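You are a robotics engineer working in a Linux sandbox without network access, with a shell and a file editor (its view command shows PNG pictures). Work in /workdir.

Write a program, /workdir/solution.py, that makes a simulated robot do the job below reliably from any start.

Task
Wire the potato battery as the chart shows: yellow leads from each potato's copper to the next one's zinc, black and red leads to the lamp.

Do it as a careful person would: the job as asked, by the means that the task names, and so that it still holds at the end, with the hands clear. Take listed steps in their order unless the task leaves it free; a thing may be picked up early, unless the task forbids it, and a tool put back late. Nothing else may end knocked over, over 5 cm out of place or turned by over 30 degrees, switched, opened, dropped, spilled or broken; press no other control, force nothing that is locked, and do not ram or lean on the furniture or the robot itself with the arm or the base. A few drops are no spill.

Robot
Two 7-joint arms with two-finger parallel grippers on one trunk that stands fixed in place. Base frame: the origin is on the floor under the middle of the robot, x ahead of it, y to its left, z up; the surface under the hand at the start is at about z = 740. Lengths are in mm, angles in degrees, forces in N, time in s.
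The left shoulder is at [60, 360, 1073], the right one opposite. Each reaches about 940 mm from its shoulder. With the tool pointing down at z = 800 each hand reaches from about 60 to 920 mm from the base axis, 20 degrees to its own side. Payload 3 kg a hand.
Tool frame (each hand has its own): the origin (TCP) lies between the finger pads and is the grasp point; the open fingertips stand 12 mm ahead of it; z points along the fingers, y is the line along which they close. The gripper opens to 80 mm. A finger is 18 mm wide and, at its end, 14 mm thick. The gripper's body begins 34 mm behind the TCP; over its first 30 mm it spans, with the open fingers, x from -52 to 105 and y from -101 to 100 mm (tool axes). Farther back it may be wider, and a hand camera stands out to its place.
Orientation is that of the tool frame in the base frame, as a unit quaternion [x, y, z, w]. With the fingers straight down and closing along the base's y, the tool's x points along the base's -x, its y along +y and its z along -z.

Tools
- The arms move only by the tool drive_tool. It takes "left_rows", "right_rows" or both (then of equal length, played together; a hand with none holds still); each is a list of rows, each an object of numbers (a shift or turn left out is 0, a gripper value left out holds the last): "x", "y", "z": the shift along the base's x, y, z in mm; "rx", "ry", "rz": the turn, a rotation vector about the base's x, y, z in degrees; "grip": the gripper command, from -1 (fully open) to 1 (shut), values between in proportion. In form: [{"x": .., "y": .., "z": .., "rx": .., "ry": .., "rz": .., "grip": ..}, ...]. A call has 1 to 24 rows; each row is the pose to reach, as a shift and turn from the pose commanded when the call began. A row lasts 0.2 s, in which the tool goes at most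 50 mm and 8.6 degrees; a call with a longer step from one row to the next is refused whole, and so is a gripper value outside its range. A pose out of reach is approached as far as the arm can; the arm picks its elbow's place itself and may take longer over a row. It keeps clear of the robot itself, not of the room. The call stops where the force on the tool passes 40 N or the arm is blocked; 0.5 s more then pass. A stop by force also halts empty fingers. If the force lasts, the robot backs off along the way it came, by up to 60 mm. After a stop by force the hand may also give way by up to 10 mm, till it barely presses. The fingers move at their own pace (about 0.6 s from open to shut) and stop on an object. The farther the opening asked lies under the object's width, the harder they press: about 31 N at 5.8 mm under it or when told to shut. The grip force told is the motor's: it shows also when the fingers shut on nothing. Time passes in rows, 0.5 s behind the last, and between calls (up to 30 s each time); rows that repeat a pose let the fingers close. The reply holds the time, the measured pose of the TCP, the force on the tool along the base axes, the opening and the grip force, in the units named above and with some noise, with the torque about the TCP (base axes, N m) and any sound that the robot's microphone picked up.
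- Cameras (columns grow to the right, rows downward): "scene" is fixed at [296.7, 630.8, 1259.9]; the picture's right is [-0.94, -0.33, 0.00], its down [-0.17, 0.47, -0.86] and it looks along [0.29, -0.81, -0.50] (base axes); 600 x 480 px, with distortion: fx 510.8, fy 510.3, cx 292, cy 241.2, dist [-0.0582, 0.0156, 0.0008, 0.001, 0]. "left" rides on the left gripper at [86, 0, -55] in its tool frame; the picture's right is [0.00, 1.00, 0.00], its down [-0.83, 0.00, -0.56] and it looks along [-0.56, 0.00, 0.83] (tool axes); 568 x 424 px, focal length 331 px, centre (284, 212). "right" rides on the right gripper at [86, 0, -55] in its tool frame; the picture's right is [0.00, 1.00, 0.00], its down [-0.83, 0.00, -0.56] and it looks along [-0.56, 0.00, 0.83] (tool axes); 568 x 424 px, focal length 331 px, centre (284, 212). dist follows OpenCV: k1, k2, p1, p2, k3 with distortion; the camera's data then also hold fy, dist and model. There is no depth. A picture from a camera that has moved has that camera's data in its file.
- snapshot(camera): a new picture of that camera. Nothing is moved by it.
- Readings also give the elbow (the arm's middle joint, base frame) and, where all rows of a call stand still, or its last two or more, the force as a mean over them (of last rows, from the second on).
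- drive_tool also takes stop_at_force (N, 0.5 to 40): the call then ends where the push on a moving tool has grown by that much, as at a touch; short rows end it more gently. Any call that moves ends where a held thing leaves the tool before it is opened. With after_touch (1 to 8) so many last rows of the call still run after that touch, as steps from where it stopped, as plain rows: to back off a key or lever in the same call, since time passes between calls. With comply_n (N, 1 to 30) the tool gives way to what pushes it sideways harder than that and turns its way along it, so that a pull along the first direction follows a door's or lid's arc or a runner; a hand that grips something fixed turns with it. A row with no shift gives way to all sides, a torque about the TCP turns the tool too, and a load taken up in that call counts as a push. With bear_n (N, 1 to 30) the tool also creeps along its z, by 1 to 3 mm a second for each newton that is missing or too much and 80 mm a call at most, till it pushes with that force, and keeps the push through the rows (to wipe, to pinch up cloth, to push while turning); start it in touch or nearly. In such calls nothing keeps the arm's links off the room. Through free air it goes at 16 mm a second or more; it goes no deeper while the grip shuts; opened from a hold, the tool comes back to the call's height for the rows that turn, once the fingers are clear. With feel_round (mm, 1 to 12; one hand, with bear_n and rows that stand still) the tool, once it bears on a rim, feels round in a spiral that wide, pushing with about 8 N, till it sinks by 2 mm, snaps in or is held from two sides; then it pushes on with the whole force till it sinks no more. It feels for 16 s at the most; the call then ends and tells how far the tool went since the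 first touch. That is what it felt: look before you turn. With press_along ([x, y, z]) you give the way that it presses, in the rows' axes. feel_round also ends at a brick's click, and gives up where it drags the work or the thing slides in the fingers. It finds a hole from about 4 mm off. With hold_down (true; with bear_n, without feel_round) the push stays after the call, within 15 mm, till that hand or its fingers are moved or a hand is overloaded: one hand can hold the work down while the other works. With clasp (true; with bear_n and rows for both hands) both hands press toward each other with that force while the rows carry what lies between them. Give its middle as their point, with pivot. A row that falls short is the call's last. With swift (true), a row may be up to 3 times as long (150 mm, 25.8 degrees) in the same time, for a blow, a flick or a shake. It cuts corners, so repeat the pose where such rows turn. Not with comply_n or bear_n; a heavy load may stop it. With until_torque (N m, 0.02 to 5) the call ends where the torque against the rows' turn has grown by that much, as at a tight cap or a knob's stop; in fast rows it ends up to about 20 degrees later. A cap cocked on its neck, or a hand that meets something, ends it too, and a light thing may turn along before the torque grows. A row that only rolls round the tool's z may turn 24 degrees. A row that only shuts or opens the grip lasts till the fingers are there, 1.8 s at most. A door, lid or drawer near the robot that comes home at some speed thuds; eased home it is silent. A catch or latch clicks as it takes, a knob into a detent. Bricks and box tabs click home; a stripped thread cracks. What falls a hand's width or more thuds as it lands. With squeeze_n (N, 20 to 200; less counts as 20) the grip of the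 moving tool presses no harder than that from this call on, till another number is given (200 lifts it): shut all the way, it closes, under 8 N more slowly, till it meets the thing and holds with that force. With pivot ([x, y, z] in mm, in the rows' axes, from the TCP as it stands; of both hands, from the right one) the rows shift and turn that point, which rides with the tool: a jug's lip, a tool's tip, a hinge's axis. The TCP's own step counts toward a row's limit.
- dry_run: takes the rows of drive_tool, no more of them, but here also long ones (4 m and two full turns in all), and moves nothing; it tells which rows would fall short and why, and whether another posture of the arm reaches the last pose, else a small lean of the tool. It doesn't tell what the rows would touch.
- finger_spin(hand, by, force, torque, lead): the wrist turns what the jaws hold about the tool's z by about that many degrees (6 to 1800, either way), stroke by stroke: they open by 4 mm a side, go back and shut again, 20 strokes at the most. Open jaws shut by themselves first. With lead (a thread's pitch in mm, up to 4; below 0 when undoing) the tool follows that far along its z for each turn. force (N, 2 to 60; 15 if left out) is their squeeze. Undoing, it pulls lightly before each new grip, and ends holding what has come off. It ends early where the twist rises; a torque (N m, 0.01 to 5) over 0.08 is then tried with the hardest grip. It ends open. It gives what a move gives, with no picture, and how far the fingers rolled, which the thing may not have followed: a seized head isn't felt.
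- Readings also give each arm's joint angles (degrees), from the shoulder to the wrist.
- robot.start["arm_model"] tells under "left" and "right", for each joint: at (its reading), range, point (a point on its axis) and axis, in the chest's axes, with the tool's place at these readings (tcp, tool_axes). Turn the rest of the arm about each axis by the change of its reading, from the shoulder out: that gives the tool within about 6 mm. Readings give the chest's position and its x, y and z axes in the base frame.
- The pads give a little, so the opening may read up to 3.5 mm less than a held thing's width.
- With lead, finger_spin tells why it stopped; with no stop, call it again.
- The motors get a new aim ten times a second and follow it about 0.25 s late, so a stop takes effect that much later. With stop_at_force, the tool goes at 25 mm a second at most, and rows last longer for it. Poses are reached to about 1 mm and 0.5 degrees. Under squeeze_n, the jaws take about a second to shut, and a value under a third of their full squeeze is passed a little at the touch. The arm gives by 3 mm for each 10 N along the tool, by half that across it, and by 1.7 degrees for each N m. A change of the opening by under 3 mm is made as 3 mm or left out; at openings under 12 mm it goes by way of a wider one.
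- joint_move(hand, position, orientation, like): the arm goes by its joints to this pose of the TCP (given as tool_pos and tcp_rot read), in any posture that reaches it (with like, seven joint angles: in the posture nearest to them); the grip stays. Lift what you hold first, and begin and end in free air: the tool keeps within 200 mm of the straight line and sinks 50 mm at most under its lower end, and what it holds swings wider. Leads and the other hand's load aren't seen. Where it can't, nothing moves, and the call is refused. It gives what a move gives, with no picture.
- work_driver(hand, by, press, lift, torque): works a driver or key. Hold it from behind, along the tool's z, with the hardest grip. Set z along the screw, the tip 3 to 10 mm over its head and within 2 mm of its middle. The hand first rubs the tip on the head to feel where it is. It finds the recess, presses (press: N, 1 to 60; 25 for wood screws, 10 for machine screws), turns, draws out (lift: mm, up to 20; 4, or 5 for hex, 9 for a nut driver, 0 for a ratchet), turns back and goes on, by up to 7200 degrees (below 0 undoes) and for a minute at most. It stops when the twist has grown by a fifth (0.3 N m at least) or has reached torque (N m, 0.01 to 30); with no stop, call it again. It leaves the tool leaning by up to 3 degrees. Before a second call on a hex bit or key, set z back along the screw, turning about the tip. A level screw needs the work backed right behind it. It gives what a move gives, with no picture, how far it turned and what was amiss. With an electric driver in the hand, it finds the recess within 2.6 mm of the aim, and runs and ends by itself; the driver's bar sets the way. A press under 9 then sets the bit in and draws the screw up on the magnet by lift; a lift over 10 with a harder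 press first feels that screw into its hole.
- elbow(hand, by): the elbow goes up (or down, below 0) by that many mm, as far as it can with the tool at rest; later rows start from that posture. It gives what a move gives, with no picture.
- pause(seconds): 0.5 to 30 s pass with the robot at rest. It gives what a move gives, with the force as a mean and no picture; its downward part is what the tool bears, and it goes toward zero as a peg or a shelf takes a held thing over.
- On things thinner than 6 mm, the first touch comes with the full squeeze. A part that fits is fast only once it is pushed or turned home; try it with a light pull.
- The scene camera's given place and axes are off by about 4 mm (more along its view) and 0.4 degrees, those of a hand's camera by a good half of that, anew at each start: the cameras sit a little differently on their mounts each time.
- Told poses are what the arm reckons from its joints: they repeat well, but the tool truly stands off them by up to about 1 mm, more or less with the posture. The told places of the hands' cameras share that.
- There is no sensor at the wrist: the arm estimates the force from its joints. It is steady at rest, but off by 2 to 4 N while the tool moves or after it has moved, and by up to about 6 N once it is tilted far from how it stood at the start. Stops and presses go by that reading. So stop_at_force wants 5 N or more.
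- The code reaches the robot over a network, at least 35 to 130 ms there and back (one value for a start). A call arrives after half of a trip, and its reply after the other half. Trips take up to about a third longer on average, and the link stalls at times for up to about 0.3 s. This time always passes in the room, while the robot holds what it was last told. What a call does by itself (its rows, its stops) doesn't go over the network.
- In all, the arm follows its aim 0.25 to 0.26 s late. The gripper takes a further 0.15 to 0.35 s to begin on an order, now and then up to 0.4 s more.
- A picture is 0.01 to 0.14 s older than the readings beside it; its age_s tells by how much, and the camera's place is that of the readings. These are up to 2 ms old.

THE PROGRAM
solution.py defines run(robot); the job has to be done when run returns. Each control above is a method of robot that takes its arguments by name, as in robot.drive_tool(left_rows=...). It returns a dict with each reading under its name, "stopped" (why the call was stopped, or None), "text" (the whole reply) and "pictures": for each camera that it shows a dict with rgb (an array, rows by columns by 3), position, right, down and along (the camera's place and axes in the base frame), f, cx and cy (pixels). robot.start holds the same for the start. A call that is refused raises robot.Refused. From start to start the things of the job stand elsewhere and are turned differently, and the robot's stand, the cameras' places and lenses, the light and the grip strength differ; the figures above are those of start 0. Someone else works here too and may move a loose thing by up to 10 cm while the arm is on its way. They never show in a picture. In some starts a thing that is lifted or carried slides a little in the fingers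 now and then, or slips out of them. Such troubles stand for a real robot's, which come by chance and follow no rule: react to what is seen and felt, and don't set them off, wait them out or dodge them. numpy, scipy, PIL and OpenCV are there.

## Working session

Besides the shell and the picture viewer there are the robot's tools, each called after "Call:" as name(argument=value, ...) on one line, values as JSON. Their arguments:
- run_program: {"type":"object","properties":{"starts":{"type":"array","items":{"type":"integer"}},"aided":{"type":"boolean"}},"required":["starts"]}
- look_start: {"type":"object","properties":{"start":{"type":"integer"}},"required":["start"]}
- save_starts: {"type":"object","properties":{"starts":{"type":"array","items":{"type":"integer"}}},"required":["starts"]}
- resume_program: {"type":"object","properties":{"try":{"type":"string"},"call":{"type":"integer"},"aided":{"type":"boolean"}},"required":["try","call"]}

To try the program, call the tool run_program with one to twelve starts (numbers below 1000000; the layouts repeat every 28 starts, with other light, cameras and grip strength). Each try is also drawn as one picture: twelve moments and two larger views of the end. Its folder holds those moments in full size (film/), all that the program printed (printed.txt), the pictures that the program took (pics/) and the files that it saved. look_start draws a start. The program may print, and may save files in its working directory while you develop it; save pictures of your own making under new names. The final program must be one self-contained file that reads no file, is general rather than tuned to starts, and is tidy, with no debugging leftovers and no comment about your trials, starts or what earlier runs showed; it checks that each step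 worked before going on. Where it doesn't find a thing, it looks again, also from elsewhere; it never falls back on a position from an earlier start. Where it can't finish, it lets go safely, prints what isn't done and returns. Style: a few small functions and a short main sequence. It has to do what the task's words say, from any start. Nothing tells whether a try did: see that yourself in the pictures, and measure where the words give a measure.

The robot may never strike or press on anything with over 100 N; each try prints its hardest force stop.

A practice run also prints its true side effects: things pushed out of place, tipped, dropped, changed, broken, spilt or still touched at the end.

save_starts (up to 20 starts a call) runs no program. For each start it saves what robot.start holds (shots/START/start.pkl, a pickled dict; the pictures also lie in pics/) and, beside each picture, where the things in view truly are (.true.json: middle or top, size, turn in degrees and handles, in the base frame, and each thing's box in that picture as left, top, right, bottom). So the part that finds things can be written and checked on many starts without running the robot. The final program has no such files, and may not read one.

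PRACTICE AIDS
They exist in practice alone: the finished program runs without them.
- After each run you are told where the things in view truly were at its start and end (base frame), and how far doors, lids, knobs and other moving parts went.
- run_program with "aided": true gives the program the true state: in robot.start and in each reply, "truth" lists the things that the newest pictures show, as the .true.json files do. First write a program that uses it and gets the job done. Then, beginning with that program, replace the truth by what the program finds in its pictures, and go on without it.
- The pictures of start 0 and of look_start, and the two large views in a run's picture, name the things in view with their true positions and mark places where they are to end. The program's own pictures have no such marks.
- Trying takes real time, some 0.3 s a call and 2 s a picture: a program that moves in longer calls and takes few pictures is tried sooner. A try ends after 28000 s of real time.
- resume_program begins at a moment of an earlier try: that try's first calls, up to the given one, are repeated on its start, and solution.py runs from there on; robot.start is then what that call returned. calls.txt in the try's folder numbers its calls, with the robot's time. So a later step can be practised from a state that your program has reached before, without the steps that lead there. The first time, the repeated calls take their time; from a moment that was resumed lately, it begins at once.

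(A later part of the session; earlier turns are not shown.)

View /workdir/view/a.png

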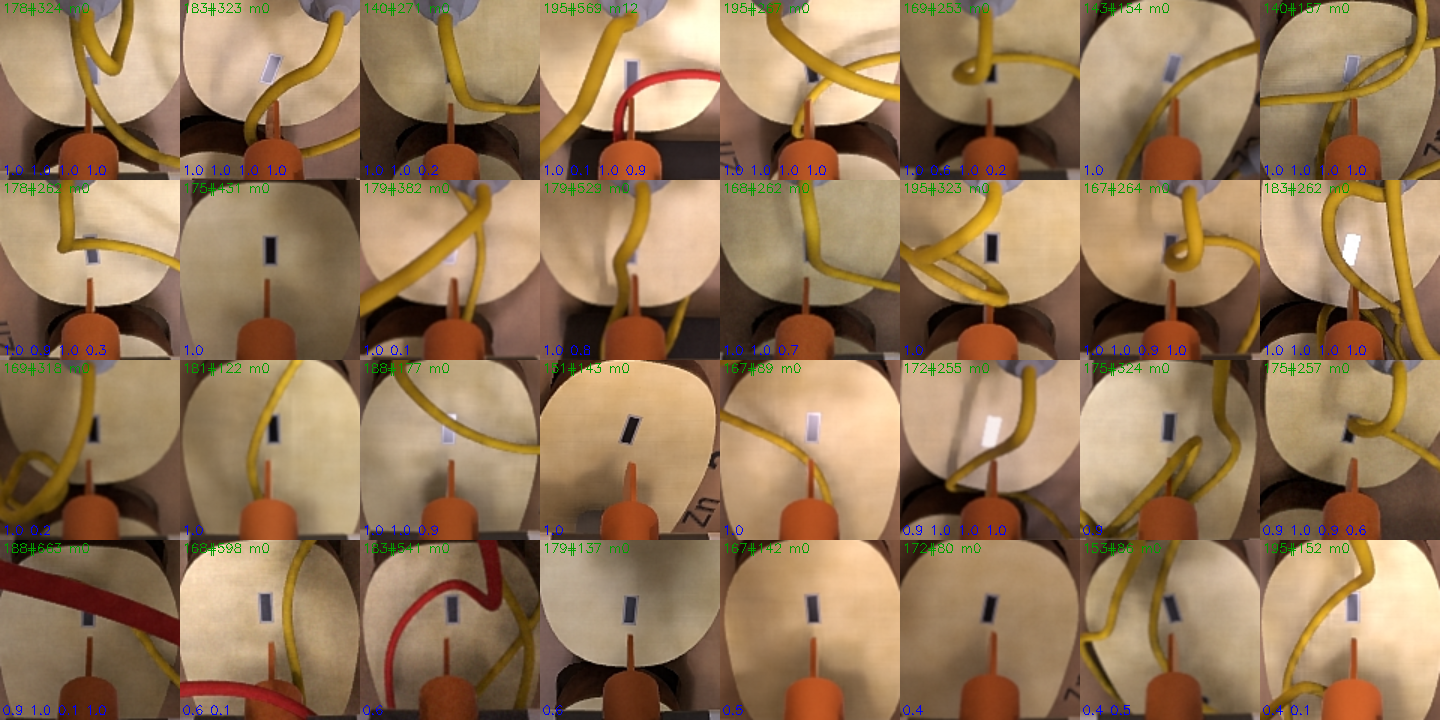

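```bash
cd /workdir && ls && cat build.sh && wc -l src/*.py solution.py
```

```text
DROP
__pycache__
build.sh
d1.py
data.py
dev.py
devlib.py
ed.py
ho.py
io_.py
kin.py
lay.py
m1.py
mk.sh
mkheld.py
mon.sh
ortho.py
pics
recal.py
runs
shots
sm.py
sn1.py
solution.py
src
src_021
src_026
src_032
src_034
src_035
src_035pre
start0
strips.pkl
t1.py
t10.py
t11.py
t12.py
t13.py
t14.py
t15.py
t16.py
t17.py
t18.py
t19.py
t2.py
t20.py
t21.py
t22.py
t23.pkl
t23.py
t24.py
t25.py
t26.py
t27.py
t28.py
t29.py
t3.py
t30.py
t31.py
t4.py
t40.py
t41.py
t42.py
t5.py
t50.py
t51.py
t52.py
t6.py
t60.py
t61.py
t62.py
t63.py
t64.py
t65.py
t66.py
t7.py
t8.py
t9.py
t_cal.py
t_cal2.py
tile.py
tl.py
truth.py
vi.py
view
vr.py
vw.py
#!/bin/bash
# build.sh dev | final
cd /workdir
if [ "$1" = final ]; then cat src/*.py | grep -v '# dev$' > solution.py
else (cat src/*.py; echo; echo; echo "import pickle"; sed -n '/^np.set_printoptions/,$p' devlib.py) > solution.py; fi
python -m pyflakes solution.py 2>/dev/null; python -c "import ast;ast.parse(open('solution.py').read())"; wc -l solution.py
   179 src/10_base.py
   181 src/20_motion.py
   215 src/30_board.py
    85 src/40_cords.py
   191 src/50_plugs.py
    44 src/55_hanging.py
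   138 src/60_layout.py
   185 src/70_grasp.py
   167 src/75_take.py
   231 src/80_pass.py
   144 src/85_insert.py
   264 src/95_main.py
  2085 solution.py
  4109 total
```

```bash
cd /workdir && cat src/10_base.py src/20_motion.py
```

```text
"""Wire the potato battery.

Each lead is lifted off the table, its plugs are passed from hand to hand until one
hand holds them along their axis, and they are pushed into their holes under sight.
Lengths are in mm; poses are (position, rotation matrix) in the base frame.
"""
import functools
import itertools

import cv2
import numpy as np
from scipy import ndimage, optimize, sparse, stats
from scipy.sparse import csgraph
from scipy.spatial import cKDTree
from scipy.spatial.transform import Rotation

X, Y, Z = np.eye(3)
HANDS = ("left", "right")
SIDE = {"left": 1, "right": -1}
OTHER = {"left": "right", "right": "left"}
CAMERA_AT, CAMERA_PITCH = np.array([86.0, 0.0, -55.0]), 34.0
PADS = np.array([[0.0, -45.0, 2.0], [0.0, 45.0, 2.0]])
WRIST, EASY_REACH, PLAIN_POSTURE = 207.0, 765.0, [-30, -30, 0, 150, 0, 60, -30]

TABLE, POTATO_TOP, RACK_TOP = 740.0, 47.5, 27.5
POTATOES = [(x, y) for x in (-45, 45) for y in (98, 0, -98)]
HOLES = {"1Zn": (-45, 118, 0), "1Cu": (-45, 78, 0), "2Zn": (-45, 20, 0), "2Cu": (-45, -20, 0),
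         "3Zn": (-45, -78, 0), "3Cu": (-45, -118, 0), "4Zn": (45, -118, 0), "4Cu": (45, -78, 0),
         "5Zn": (45, -20, 0), "5Cu": (45, 20, 0), "6Zn": (45, 78, 0), "6Cu": (45, 118, 0),
         "black socket": (-45, 187.2, 4), "red socket": (45, 187.2, 4)}
LEADS = [("yellow", {"copper": f"{n}Cu", "zinc": f"{n + 1}Zn"}) for n in range(1, 6)]
LEADS += [("black", {"zinc": "1Zn", "black": "black socket"}), ("red", {"copper": "6Cu", "red": "red socket"})]
LAMP_FITTINGS = [(-45, 186, 0), (0, 186, 8), (45, 186, 0)]
USUAL_TINT = np.array([0.04, 0.0, 0.11])
COLOURS = ("yellow", "black", "red")
LAMP_LEAD = {"zinc": "black", "copper": "red"}
BODY, RADIUS, TIP, SLEEVE, CORD = 26.0, 6.5, 18.0, 7.0, 290.0
REACH, CORD_OUTLET = BODY / 2 + TIP, (BODY + SLEEVE + 6) * Z
GRIP_APART, V_PITCH, PATIENCE = 22.5, 50.0, 24


class Setback(Exception):
    """A step did not work out; the lead in work is begun anew."""


class LostFromSight(Setback):
    """A plug is not where it was seen a moment ago."""


# ---------------------------------------------------------------- geometry

def unit(v):
    v = np.asarray(v, float)
    return v / (np.linalg.norm(v, axis=-1, keepdims=True) + 1e-12)


def turn(axis, degrees):
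    return Rotation.from_rotvec(unit(axis) * np.radians(degrees)).as_matrix()


def rotvec(R):
    return np.degrees(Rotation.from_matrix(R).as_rotvec())


def angle(a, b):
    return np.degrees(np.arccos(np.clip(unit(a) @ unit(b), -1, 1)))


def level_with(a, b):
    """The smallest turn that takes one direction to another."""
    return turn(np.cross(a, b) + 1e-9 * X, angle(a, b))


def frame(z, x):
    """Tool axes with the fingers along z and the camera's side towards x."""
    z = unit(z)
    x = unit(x - z * (x @ z))
    return np.column_stack([x, np.cross(z, x), z])


def viewpoint(eye, target, up):
    """The tool pose that puts the hand's camera at eye, looking at target."""
    R = frame(target - eye, up) @ turn(Y, CAMERA_PITCH)
    return eye - R @ CAMERA_AT, R


def grid(xs, ys, z):
    return np.stack(np.broadcast_arrays(xs[:, None], ys[None, :], float(z)), -1)


def box_points(xs, ys, zs):
    return np.array(list(itertools.product(xs, ys, zs)), float)


def sample(image, uv, nearest=False):
    """The image's values at the pixels uv (any shape); zero outside."""
    flat = np.asarray(uv, np.float32).reshape(-1, 2)
    count = len(flat)
    flat = np.resize(flat, (count // 1024 + 1, 1024, 2))
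    out = cv2.remap(image, flat, None, cv2.INTER_NEAREST if nearest else cv2.INTER_LINEAR)
    return out.reshape((-1,) + image.shape[2:])[:count].reshape(uv.shape[:-1] + image.shape[2:])


@functools.lru_cache(maxsize=8)
def beside_fingers(shape, opening):
    """One where a hand's camera sees past its own fingers."""
    down, across = np.indices(shape) - np.array(shape)[:, None, None] / 2
    return np.float32((down < 80) | (np.abs(across) < 1.55 * opening - 6))


def kept(make):
    """Keeps a map with values from 0 to 1 with its picture, in bytes."""
    @functools.wraps(make)
    def get(picture, *arguments):
        if (make, arguments) not in picture.maps:
            picture.maps[make, arguments] = np.uint8(np.clip(make(picture, *arguments), 0, 1) * 255)
        return picture.maps[make, arguments] * np.float32(1 / 255)

    return get


@functools.lru_cache(maxsize=7)
def logarithm(picture, tint):
    """A picture's colours on a logarithmic scale, without the camera's cast."""
    return cv2.LUT(picture.rgb, np.float32(np.log(np.arange(256.0) + 10)[:, None, None] - tint))


class Picture:
    """A picture of a hand's camera, placed by the hand's pose and the camera's calibration."""

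    def __init__(self, data, hand, pose, opening, correction, tint):
        self.hand, self.pose, self.tint, self.rgb, self.maps = hand, pose, tint, data["rgb"], {}
        self.f, self.centre = data["f"], np.array([data["cx"], data["cy"]]) - 0.5
        self.told = np.column_stack([data["right"], data["down"], data["along"]])
        self.clear = beside_fingers(self.rgb.shape[:2], round(opening))
        self.correct(correction)

    def correct(self, correction):
        self.eye = self.pose[0] + self.pose[1] @ CAMERA_AT + self.told @ correction[:3]
        self.axes = self.told @ Rotation.from_rotvec(np.radians(correction[3:])).as_matrix()

    @property
    def log(self):
        return logarithm(self, tuple(self.tint))

    @property
    def light(self):
        return cv2.transform(self.log, np.full((1, 3), 1 / 3))

    @property
    def warm(self):
        """Red over green; grey has none of it."""
        return self.log[..., 0] - self.log[..., 1]

    @property
    def yellow(self):
        """Green over blue; grey has none of it."""
        return self.log[..., 1] - self.log[..., 2]

    def project(self, points):
        local = (points - self.eye) @ self.axes
        return self.f * local[..., :2] / np.maximum(local[..., 2:], 1.0) + self.centre

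    def ray(self, uv):
        xy = (np.asarray(uv, float) - self.centre) / self.f
        return unit(np.concatenate([xy, np.ones_like(xy[..., :1])], -1) @ self.axes.T)

    def on_level(self, uv, z):
        ray = self.ray(uv)
        return self.eye + ray * ((z - self.eye[2]) / ray[..., 2])[..., None]

    def lookup(self, image, points):
        return sample(image, self.project(points))


def share(pictures, test, points):
    """For each point, the share of the pictures that show it in which it passes a colour test."""
    seen = sum(p.lookup(p.clear, points) for p in pictures)
    return sum(p.lookup(p.clear * test(p), points) for p in pictures) / np.maximum(seen, 1)


# ---------------------------------------------------------------- the arms

class Arm:
    """One arm's kinematics, to tell ahead whether its joints allow a way."""

    def __init__(self, start, hand):
        model, chest = start["arm_model"][hand], np.array(start["chest axes"]).T
        origin = np.array(start["chest position"])
        self.zero, self.range = np.radians(model["at"]), np.radians(model["range"])
        self.points, self.axes = model["point"] @ chest.T + origin, model["axis"] @ chest.T
        self.tcp, self.tool = chest @ model["tcp"] + origin, chest @ np.array(model["tool_axes"]).T

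    def forward(self, joints):
        R, shift, points, axes = np.eye(3), np.zeros(3), [], []
        turns = Rotation.from_rotvec(self.axes * (joints - self.zero)[:, None]).as_matrix()
        for point, axis, M in zip(self.points, self.axes, turns):
            points.append(R @ point + shift)
            axes.append(R @ axis)
            shift, R = shift + R @ (point - M @ point), R @ M
        return R @ self.tcp + shift, R @ self.tool, np.array(points), np.array(axes)

    def follow(self, joints, poses):
        """The joints at the end of a way, and the least room (degrees) that they have on its second half."""
        low, high = self.range.T
        room = []
        for position, R in poses:
            for _ in range(4):
                at, tool, points, axes = self.forward(joints)
                error = np.r_[(position - at) / 300, np.radians(rotvec(R @ tool.T))]
                J = np.r_[np.cross(axes, at - points).T / 300, axes.T]
                inverse = J.T @ np.linalg.inv(J @ J.T + 1e-3 * np.eye(6))
                strain = (2 * joints - low - high) / (high - low)
                step = inverse @ error - (np.eye(7) - inverse @ J) @ (0.1 * strain ** 5)
                joints = np.clip(joints + step * min(1, 0.4 / np.abs(step).max()), low, high)
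            spare = np.minimum(joints - low - np.radians([0, 0, 0, 20, 0, 0, 0]), high - joints)
            room.append(np.degrees(spare.min()) - 300 * np.linalg.norm(error))
        return joints, min(room[len(room) // 2:])

    def plan(self, joints, start, goal):
        """The better of the two ways round for the wrist: (way, joints at its end, room)."""
        swing = unit(np.cross(start[1][:, 2], goal[1][:, 2]) + 1e-9 * X), angle(start[1][:, 2], goal[1][:, 2])
        roll = rotvec((turn(*swing) @ start[1]).T @ goal[1])[2]
        options = []
        for twist in (roll, roll - 360 * np.sign(roll)):
            way = Way(start, goal[0] - start[0], swing, twist)
            count = 2 + int(max(way.length / 100, way.turned / 20))
            options.append((way, *self.follow(joints, [way.at(t) for t in np.linspace(0, 1, count + 1)[1:]])))
            if options[-1][2] > 8 or abs(roll) < 25:
                break
        return max(options, key=lambda option: option[2])


class Way:
    """A straight move, along which the tool swings its axis over and rolls about it."""

    def __init__(self, start, shift, swing, twist):
        self.start, self.shift, self.swing, self.twist = start, shift, swing, twist
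        self.length, self.turned = np.linalg.norm(shift), np.hypot(swing[1], twist)

    def at(self, t):
        return self.start[0] + t * self.shift, turn(self.swing[0], t * self.swing[1]) @ self.start[1] @ turn(Z, t * self.twist)


class Rig:
    """The robot, with its last readings and its cameras' calibration."""

    def __init__(self, robot):
        self.robot, self.state = robot, robot.start
        self.arms = {hand: Arm(robot.start, hand) for hand in HANDS}
        self.correction = {hand: np.zeros(6) for hand in HANDS}
        self.tint = {hand: USUAL_TINT for hand in HANDS}
        self.aim = {hand: self.pose(hand) for hand in HANDS}
        self.shut, self.snaps, self.thuds = dict.fromkeys(HANDS, False), 0, 0

    def pose(self, hand):
        return np.array(self.state[hand + "_tool_pos"]), Rotation.from_quat(self.state[hand + "_tcp_rot"]).as_matrix()

    def joints(self, hand):
        return np.radians(self.state[hand + "_joint angles"])

    def width(self, hand):
        return self.state[hand + "_grip_width"]

    def force(self, hand):
        return np.array(self.state[hand + "_contact_force"])

    def stretch(self, hand, pose):
        """How far a pose puts the wrist from the shoulder."""
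        return np.linalg.norm(pose[0] - WRIST * pose[1][:, 2] - self.arms[hand].points[1])

    def within_reach(self, hand, pose):
        """The pose, drawn level towards the shoulder as far as the arm needs."""
        inward = unit((self.arms[hand].points[1] - pose[0]) * [1, 1, 0])
        return pose[0] + inward * 1.15 * max(self.stretch(hand, pose) - EASY_REACH, 0), pose[1]

    def plan(self, hand, goal):
        return self.arms[hand].plan(self.joints(hand), self.aim[hand], goal)

    def hear(self, reply, moved=()):
        """Keeps a reply. After a stop, the next rows count from where the hands stand."""
        self.state = reply
        self.snaps += "snap" in reply["text"]
        self.thuds += "thud" in reply["text"]
        log_reply(self)  # dev
        if reply["stopped"] or "out of reach" in reply["text"]:
            for hand in HANDS:
                if hand in moved or np.linalg.norm(self.pose(hand)[0] - self.aim[hand][0]) > 2.5:
                    self.aim[hand] = self.pose(hand)
        return reply["stopped"]

    def rows(self, poses):
        def row(hand, position, R):
            step = np.r_[position - self.aim[hand][0], rotvec(R @ self.aim[hand][1].T)]
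            return dict(zip(("x", "y", "z", "rx", "ry", "rz"), step.tolist()))

        return {hand + "_rows": [row(hand, *pose) for pose in path] for hand, path in poses.items()}

    def drive(self, poses, **options):
        """One call through the listed poses of each hand; tells why it stopped, if it did."""
        reply = self.robot.drive_tool(**self.rows(poses), **options)
        self.aim.update({hand: path[-1] for hand, path in poses.items()})
        return self.hear(reply, poses)

    def move(self, goals, step=45.0, again=True):
        """Takes the hands to their goals together, starting and ending gently; an arm that falls short raises its elbow and goes on."""
        ways = {hand: self.plan(hand, goal)[0] for hand, goal in goals.items()}
        rows = max(max(way.length / step, way.turned / 7.5) for way in ways.values())
        count = int(rows + (1.9 if rows > 1 else 1))
        pace = np.ones(count)
        pace[[0, -1]] = 0.55
        times = np.cumsum(pace) / pace.sum()
        for part in np.array_split(times, (count - 1) // 22 + 1):
            stopped = self.drive({hand: [way.at(t) for t in part] for hand, way in ways.items()})
            short = [hand for hand, way in ways.items() if self.missed(hand, way.at(part[-1]))]
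            if stopped or (short and not again):
                raise Setback(f"a move fell short ({stopped or 'out of reach'})")
            if short:
                self.hear(self.robot.elbow(hand=short[0], by=300), short)
                return self.move(goals, step, again=False)

    def unwind(self, hand, pose):
        """Goes to a pose by the joints, into the arm's plain posture with the elbow on top."""
        self.hear(self.robot.joint_move(hand=hand, position=pose[0].tolist(), like=PLAIN_POSTURE,
                                        orientation=Rotation.from_matrix(pose[1]).as_quat().tolist()))
        self.aim[hand] = self.pose(hand)

    def can_go(self, hand, stations):
        """Whether the joints have room on the way through the stations, and the robot finds it in reach."""
        joints, pose, path = self.joints(hand), self.aim[hand], []
        for goal in stations:
            way, joints, room = self.arms[hand].plan(joints, pose, goal)
            pose, path = goal, path + [way.at(t) for t in (1 / 3, 2 / 3, 1)]
            if room < 4:
                return False
        return "fall short" not in self.robot.dry_run(**self.rows({hand: path}))["text"]

    def missed(self, hand, goal):
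        position, R = self.pose(hand)
        return np.linalg.norm(position - goal[0]) > 6 or np.linalg.norm(rotvec(R @ goal[1].T)) > 4

    def shift(self, hand, by, step=45.0):
        position, R = self.aim[hand]
        self.move({hand: (position + by, R)}, step)

    def grip(self, hand, width):
        self.shut[hand] = width == 0
        if self.hear(self.robot.drive_tool(**{hand + "_rows": [{"grip": max(1 - width / 40, -1)}]}), [hand]):
            raise Setback("the fingers met something")
        return self.width(hand)

    def has_plug(self, hand):
        return 9.5 < self.width(hand) < 14.5

    def wait(self, seconds):
        self.hear(self.robot.pause(seconds=seconds))

    def look(self, hand):
        data = self.robot.snapshot(camera=hand)["pictures"][hand]
        return Picture(data, hand, self.pose(hand), self.width(hand), self.correction[hand], self.tint[hand])
```

```bash
cd /workdir && cat src/30_board.py src/40_cords.py
```

```text
# ---------------------------------------------------------------- the board

def is_potato(picture):
    return (picture.yellow > 0.26) & (picture.warm < 0.17)


def rough_board(pictures):
    """The middle of the six potatoes, or None where they are not in view."""
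    xs, ys = np.arange(250.0, 850, 2), np.arange(-500.0, 400, 2)
    seen = share(pictures, is_potato, grid(xs, ys, TABLE + POTATO_TOP))
    pattern = np.full((91, 161), -0.5, np.float32)
    for x, y in POTATOES:
        cv2.ellipse(pattern, (80 + y // 2, 45 + x // 2), (19, 13), 0, 0, 360, 1, -1)
    match = cv2.filter2D(seen, -1, pattern, borderType=cv2.BORDER_CONSTANT)
    i, j = np.unravel_index(match.argmax(), match.shape)
    return np.array([xs[i], ys[j], TABLE + POTATO_TOP]) if match.max() > 0.4 * (pattern > 0).sum() else None


def find_hole(picture, near, reach):
    """The pixel of a potato's hole that lies within reach of a point, or None."""
    steps = np.arange(-reach - 7, reach + 7.1, 0.5)
    points = grid(steps + near[0], steps + near[1], near[2])
    patch = picture.lookup(picture.log, points)
    flesh = np.median(patch.reshape(-1, 3), 0)
    if patch.min() <= 0 or flesh[1] - flesh[2] < 0.2 or flesh[0] - flesh[1] > 0.2:
        return None
    change = patch - flesh
    weight = np.maximum(-2 * change.mean(2), (change[..., 2] - change[..., 1]) / 0.27)
    labels, count = ndimage.label(weight > 0.55)
    for label in range(1, count + 1):
        spot = labels == label
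        if 30 < spot.sum() < 260 and not (spot[[0, -1]].any() or spot[:, [0, -1]].any()):
            mass = np.clip(weight - 0.3, 0, 0.5) * ndimage.binary_dilation(spot, iterations=2)
            middle = (points * mass[..., None]).sum((0, 1)) / mass.sum()
            if np.linalg.norm(middle - near) < reach:
                return picture.project(middle)
    return None


def find_socket(picture, near, reach):
    """The pixel of a lamp's socket within reach of a point, by its concentric rings, or None."""
    steps, bearings = np.arange(-reach, reach + 0.1, 0.25), np.radians(np.arange(0, 360, 15))
    middles = grid(steps + near[0], steps + near[1], near[2]).reshape(-1, 3)
    rings = np.arange(1.0, 5.6, 0.5)[:, None, None] * np.column_stack([np.cos(bearings), np.sin(bearings), 0 * bearings])
    light = picture.lookup(picture.light, middles[:, None, None] + rings)
    roundness = light.mean(2).var(1) / (light.var((1, 2)) + 0.002)
    return picture.project(middles[roundness.argmax()]) if roundness.max() > 0.6 else None


def find_pads(pictures):
    """The pixels of the middles of an open hand's two dark pads."""
    grey = np.percentile([picture.rgb[300:].mean(2) for picture in pictures], 70, axis=0)
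    dark = ndimage.binary_opening(grey < 0.6 * np.median(grey), np.ones((3, 3)))
    labels = ndimage.label(dark)[0]
    pads = [np.bincount(half[half > 0], minlength=1).argmax() for half in np.array_split(labels, 2, axis=1)]
    return np.array([ndimage.center_of_mass(ndimage.binary_fill_holes(labels == pad))[::-1] for pad in pads]) + [0, 300]


class Board:
    """The board's place. Its own axes start in the middle of the potatoes' tops."""

    def __init__(self, middle, yaw=0.0):
        self.middle, self.yaw, self.R = middle, yaw, turn(Z, yaw)

    def point(self, local):
        return self.middle + np.asarray(local, float) @ self.R.T

    def local(self, points):
        return (points - self.middle) @ self.R


def calibrate(pictures, middle):
    """Fits the board's place and both cameras' mounts to the holes and the fingers' pads in the pictures."""
    holes = np.array([hole for name, hole in HOLES.items() if name[0].isdigit()], float)
    prior = np.r_[np.zeros(4), [0.05, 0.05, 0.05, 0.5, 0.5, 0.5] * 2]
    views = [[picture for picture in pictures if picture.hand == hand] for hand in HANDS]
    pads = [(own[0], own[0].pose[0] + PADS @ own[0].pose[1].T, find_pads(own)) for own in views]

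    def apply(guess):
        corrections = dict(zip(HANDS, guess[4:].reshape(2, 6)))
        for picture in pictures:
            picture.correct(corrections[picture.hand])
        return Board(middle + guess[:3], guess[3]), corrections

    def misfit(guess, sightings):
        points = apply(guess)[0].point(holes)
        errors = [p.project(points[k]) - pixel for p, k, pixel in sightings] + [(p.project(at) - pixels).ravel() for p, at, pixels in pads] * 4
        return np.concatenate(errors + [prior * guess])

    guess = np.zeros(16)
    for reach in (11, 7, 4):
        points = apply(guess)[0].point(holes)
        sightings = [(p, k, find_hole(p, point, reach)) for p in pictures for k, point in enumerate(points)]
        sightings = [sighting for sighting in sightings if sighting[2] is not None]
        if any(sum(p.hand == hand for p, _, _ in sightings) < 15 for hand in HANDS):
            raise Setback("too few of the board's holes were seen")
        guess = optimize.least_squares(misfit, guess, args=(sightings,), loss="soft_l1", f_scale=0.7).x
    return apply(guess)


def follow_board(pictures, board):
    """The board's place by the outlines of its potatoes; it is light and may have been pushed aside."""
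    steps, bearings = np.arange(-300.0, 300), np.radians(np.arange(5, 360, 10))
    seen = cv2.GaussianBlur(share(pictures, is_potato, board.point(grid(steps, steps, 0))), (0, 0), 2.0)
    rim = np.column_stack([np.cos(bearings), np.sin(bearings)])
    rim = rim / (np.abs(rim) ** 2.6).sum(1, keepdims=True) ** (1 / 2.6)
    rings = np.array(POTATOES)[:, None, None] + rim * (np.array([27.5, 41]) + np.array([-7, -2, 2, 7])[:, None, None])

    def misfit(guess):
        points = guess[:2] + rings @ turn(Z, guess[2])[:2, :2].T
        return sample(seen, points[..., ::-1] - steps[0]).mean((0, 2)) @ [-1, -1, 1, 1]

    guess = np.zeros(3)
    if misfit(guess) > -1:
        guess = min(box_points(range(-108, 109, 6), range(-108, 109, 6), range(-21, 22, 3)), key=misfit)
    fit = optimize.minimize(misfit, guess, method="Nelder-Mead", options={"initial_simplex": guess + np.r_[[[0, 0, 0]], 2 * np.eye(3)]})
    follow_board.last = fit.x, fit.fun  # dev
    moved = np.linalg.norm(fit.x[:2]) + 2 * abs(fit.x[2]) > 2 and fit.fun < -0.6
    return Board(board.point([*fit.x[:2], 0]), board.yaw + fit.x[2]) if moved else board


def tint_of(pictures, board):
    """A camera's colour cast, judged by the potatoes."""
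    points = board.point([(x, y, 0) for x, y in POTATOES])
    flesh = np.concatenate([(p.lookup(p.log, points) + p.tint)[p.lookup(p.clear, points) > 0.9] for p in pictures])
    return np.median(flesh - flesh[:, 1:2], 0) - [0.09, 0.0, -0.33]


class Scenery:
    """What stands on the table, as a map of heights; its axes are those that the board had at first."""
    XS, YS = np.arange(-340.0, 440, 2), np.arange(-620.0, 680, 2)

    def __init__(self, board, pictures):
        self.point, self.local, self.table = board.point, board.local, board.middle[2] - POTATO_TOP
        self.x, self.y = np.meshgrid(self.XS, self.YS, indexing="ij")
        self.heights = np.full(self.x.shape, self.table, np.float32)
        self.add(self.x > 285, 1000)
        self.rack_holes = np.concatenate([self.add_rack(pictures, 1, 6), self.add_rack(pictures, -1, 8)])
        self.add_chart(pictures)
        self.without_board = self.heights
        self.place(board)

    def place(self, board):
        self.board, self.heights = board, self.without_board
        x, y, _ = np.moveaxis(board.local(self.level(0)), -1, 0)
        self.add((np.abs(x) < 101) & (y > -158) & (y < 221), 20.5)
        self.add((np.abs(x) < 66) & (np.abs(y - 187) < 25), POTATO_TOP + 4)
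        self.add(np.hypot(x, y - 187) < 10, POTATO_TOP + 20)
        for px, py in POTATOES:
            self.add(np.abs((x - px) / 29) ** 3 + np.abs((y - py) / 42) ** 3 < 1, POTATO_TOP)

    def add(self, where, height):
        self.heights = np.where(where, np.maximum(self.heights, self.table + height), self.heights).astype(np.float32)

    def level(self, height):
        return self.point(grid(self.XS, self.YS, height - POTATO_TOP))

    def add_rack(self, pictures, side, holes):
        """Finds the rack on one side of the board; returns its holes."""
        wood = share(pictures, lambda p: (p.warm > 0.17) & (p.warm < 0.6) & (p.yellow < 0.75 * p.warm + 0.05), self.level(RACK_TOP))
        wood *= (np.abs(self.y - 31 - 280 * side) < 95) & (np.abs(self.x) < 260)
        half = np.array([20 * holes - 6, 21.5])

        def outline(x, y, yaw):
            return np.maximum(np.abs(x * np.cos(yaw) + y * np.sin(yaw)) - half[0], np.abs(y * np.cos(yaw) - x * np.sin(yaw)) - half[1])

        fits = []
        for yaw in np.radians(np.arange(-15, 15.1, 0.75)):
            distance = outline(*np.mgrid[-180:181:2, -80:81:2], yaw)
            match = cv2.filter2D(wood, -1, np.float32((distance < 0) - 0.5 * (distance < 8)))
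            fits.append((match.max(), yaw, np.unravel_index(match.argmax(), match.shape)))
        _, yaw, cell = max(fits)
        self.add(outline(self.x - self.x[cell], self.y - self.y[cell], yaw) < 1, RACK_TOP)
        along = 40 * (np.arange(holes) - (holes - 1) / 2)[:, None] * [np.cos(yaw), np.sin(yaw), 0]
        return self.point([self.x[cell], self.y[cell], RACK_TOP - POTATO_TOP] + along)

    def add_chart(self, pictures):
        """Finds the chart by the lower edge of its tan panel."""
        tan = share(pictures, lambda p: (p.yellow > 0.17) & (p.warm < 0.3), self.level(52)) > 0.5
        tan = ndimage.binary_opening(tan & (self.x > 118) & (np.abs(self.y - 31) < 330), np.ones((5, 9)))
        edge = np.where(tan.any(0), self.XS[tan.argmax(0)], np.inf)
        if np.isfinite(edge).sum() < 100:
            raise Setback("the chart was not seen")
        inside = edge < np.percentile(edge[np.isfinite(edge)], 30) + 14
        slope, offset = stats.siegelslopes(edge[inside], self.YS[inside])
        first, last = self.YS[inside][[0, -1]]
        behind = self.x - (offset - 16 + slope * self.y)
        self.add((behind > 0) & (np.abs(self.y - (first + last) / 2) < 214), np.minimum(behind * 3.55 + 3, 310))

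    def with_posts(self, tops):
        """The heights, with upright plugs that reach up to the given points."""
        heights = self.heights.copy()
        for top in tops:
            x, y, _ = self.local(top)
            heights[np.hypot(self.x - x, self.y - y) < RADIUS + 1] = top[2]
        return heights

    def height(self, points, heights=None):
        cells = (self.local(points)[..., 1::-1] - [self.YS[0], self.XS[0]]) / 2
        return np.maximum(sample(self.heights if heights is None else heights, cells, nearest=True), self.table)

    def is_hemmed_in(self, point):
        """Whether a point lies down between the board and the chart or a rack."""
        x, y, _ = self.local(point)
        return -130 < x < 160 and abs(y - 31) < 235 and point[2] < self.table + 20

    def shows(self, picture, points):
        """Whether the picture has a free view of the points."""
        rise = (picture.eye - points) / np.maximum(picture.eye[2] - points[..., 2:], 20)
        free = picture.lookup(picture.clear, points) > 0.9
        for climb in (7, 18, 40):
            free &= self.height(points + climb * rise) < points[..., 2] + climb
        return free


# ---------------------------------------------------------------- cords

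@kept
def cord_map(picture, colour):
    """From 0 to 1: how much each pixel looks like the middle of a cord of that colour."""
    if colour == "yellow":
        value = (picture.yellow - 1.2 * np.maximum(picture.warm - 0.2, 0)) / 0.3
    elif colour == "red":
        value = (picture.warm - 1.6 * np.maximum(picture.yellow, 0)) / 0.4
    else:
        value = -(picture.light + 1.5 * np.maximum(np.abs(picture.warm) + np.abs(picture.yellow) - 0.2, 0)) / 0.6
    value = cv2.GaussianBlur(value, (0, 0), 1.0)
    ridge = cv2.morphologyEx(value, cv2.MORPH_TOPHAT, cv2.getStructuringElement(cv2.MORPH_ELLIPSE, (13, 13)))
    if colour == "black":
        ridge *= np.abs(picture.warm) + np.abs(picture.yellow) < 0.3
    else:
        ridge *= value > 0.4
    peak = cv2.dilate(ridge, np.ones((5, 5)))
    return ridge / np.maximum(peak, 0.7) * picture.clear


def sweep(pictures, maps, seeds, scenery, rise, pool):
    """Slides each picture's seed pixels along their rays till the other pictures' maps agree.

    Seeds within pool pixels of each other vote together. Returns the points and their scores.
    """
    found, scores = [np.zeros((0, 3))], [np.zeros(0)]
    for picture, pixels in zip(pictures, seeds):
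        low = scenery.local(picture.on_level(pixels, scenery.table + 20))
        pixels = pixels[(np.abs(low[:, 0] - 35) < 275) & (np.abs(low[:, 1] - 30) < 500)]
        if not len(pixels):
            continue
        points = picture.on_level(pixels[:, None], scenery.table + rise)
        votes, seen = np.zeros((2,) + points.shape[:2])
        for other, image in zip(pictures, maps):
            if other is not picture and np.linalg.norm(other.eye - picture.eye) < 260:
                shown = scenery.shows(other, points)
                votes += shown * other.lookup(image, points)
                seen += shown
        score = votes / np.maximum(seen + 0.4, 2.4) * (points[..., 2] > scenery.height(points) - 2) - rise / 2000
        near = np.linalg.norm(pixels[:, None] - pixels, axis=2) <= pool
        score = (2 * near @ score / near.sum(1, keepdims=True) + score) / 3
        best = np.arange(len(pixels)), score.argmax(1)
        rival = np.where(np.abs(rise - rise[best[1], None]) > (7 if pool else 25), score, 0).max(1)
        found.append(points[best])
        scores.append(score[best] * (score[best] > rival + 0.07))
    return np.concatenate(found), np.concatenate(scores)


def crest_pixels(image):
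    crest = (image >= cv2.dilate(image, np.ones((1, 5)))) | (image >= cv2.dilate(image, np.ones((5, 1))))
    pixels = np.argwhere(crest & (image > 0.6))[:, ::-1]
    return pixels[np.unique(pixels // 3, axis=0, return_index=True)[1]]


def trace_cords(pictures, scenery, colour):
    """Points along the cords of one colour."""
    maps = [cord_map(picture, colour) for picture in pictures]
    rise = np.r_[np.arange(0.5, 60, 1.0), np.arange(60, 200, 2.0)]
    points, scores = sweep(pictures, maps, [crest_pixels(image) for image in maps], scenery, rise, 7)
    on_table = np.abs(scenery.local(points)[:, 1] - 31) < 482
    return thin_out(points[(scores > 0.5) & on_table & (cKDTree(scenery.board.point(LAMP_FITTINGS)).query(points)[0] > 17)])


def thin_out(points):
    """Averages the points along each cord and drops stray ones."""
    if len(points) < 10:
        return np.zeros((0, 3))
    groups = [group for group in cKDTree(points).query_ball_point(points, 3.0) if len(group) > 2]
    points = np.array([points[group].mean(0) for group in groups]).reshape(-1, 3)
    points = points[np.unique(points // 2.5, axis=0, return_index=True)[1]]
    return points[piece_sizes(points) > 9]


def piece_sizes(points):
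    """For each point, the number of points in its connected piece of cord."""
    _, piece = csgraph.connected_components(links(points))
    return np.bincount(piece)[piece]


def links(points, reach=7.0):
    tree = cKDTree(points)
    return tree.sparse_distance_matrix(tree, reach).tocsr()
```

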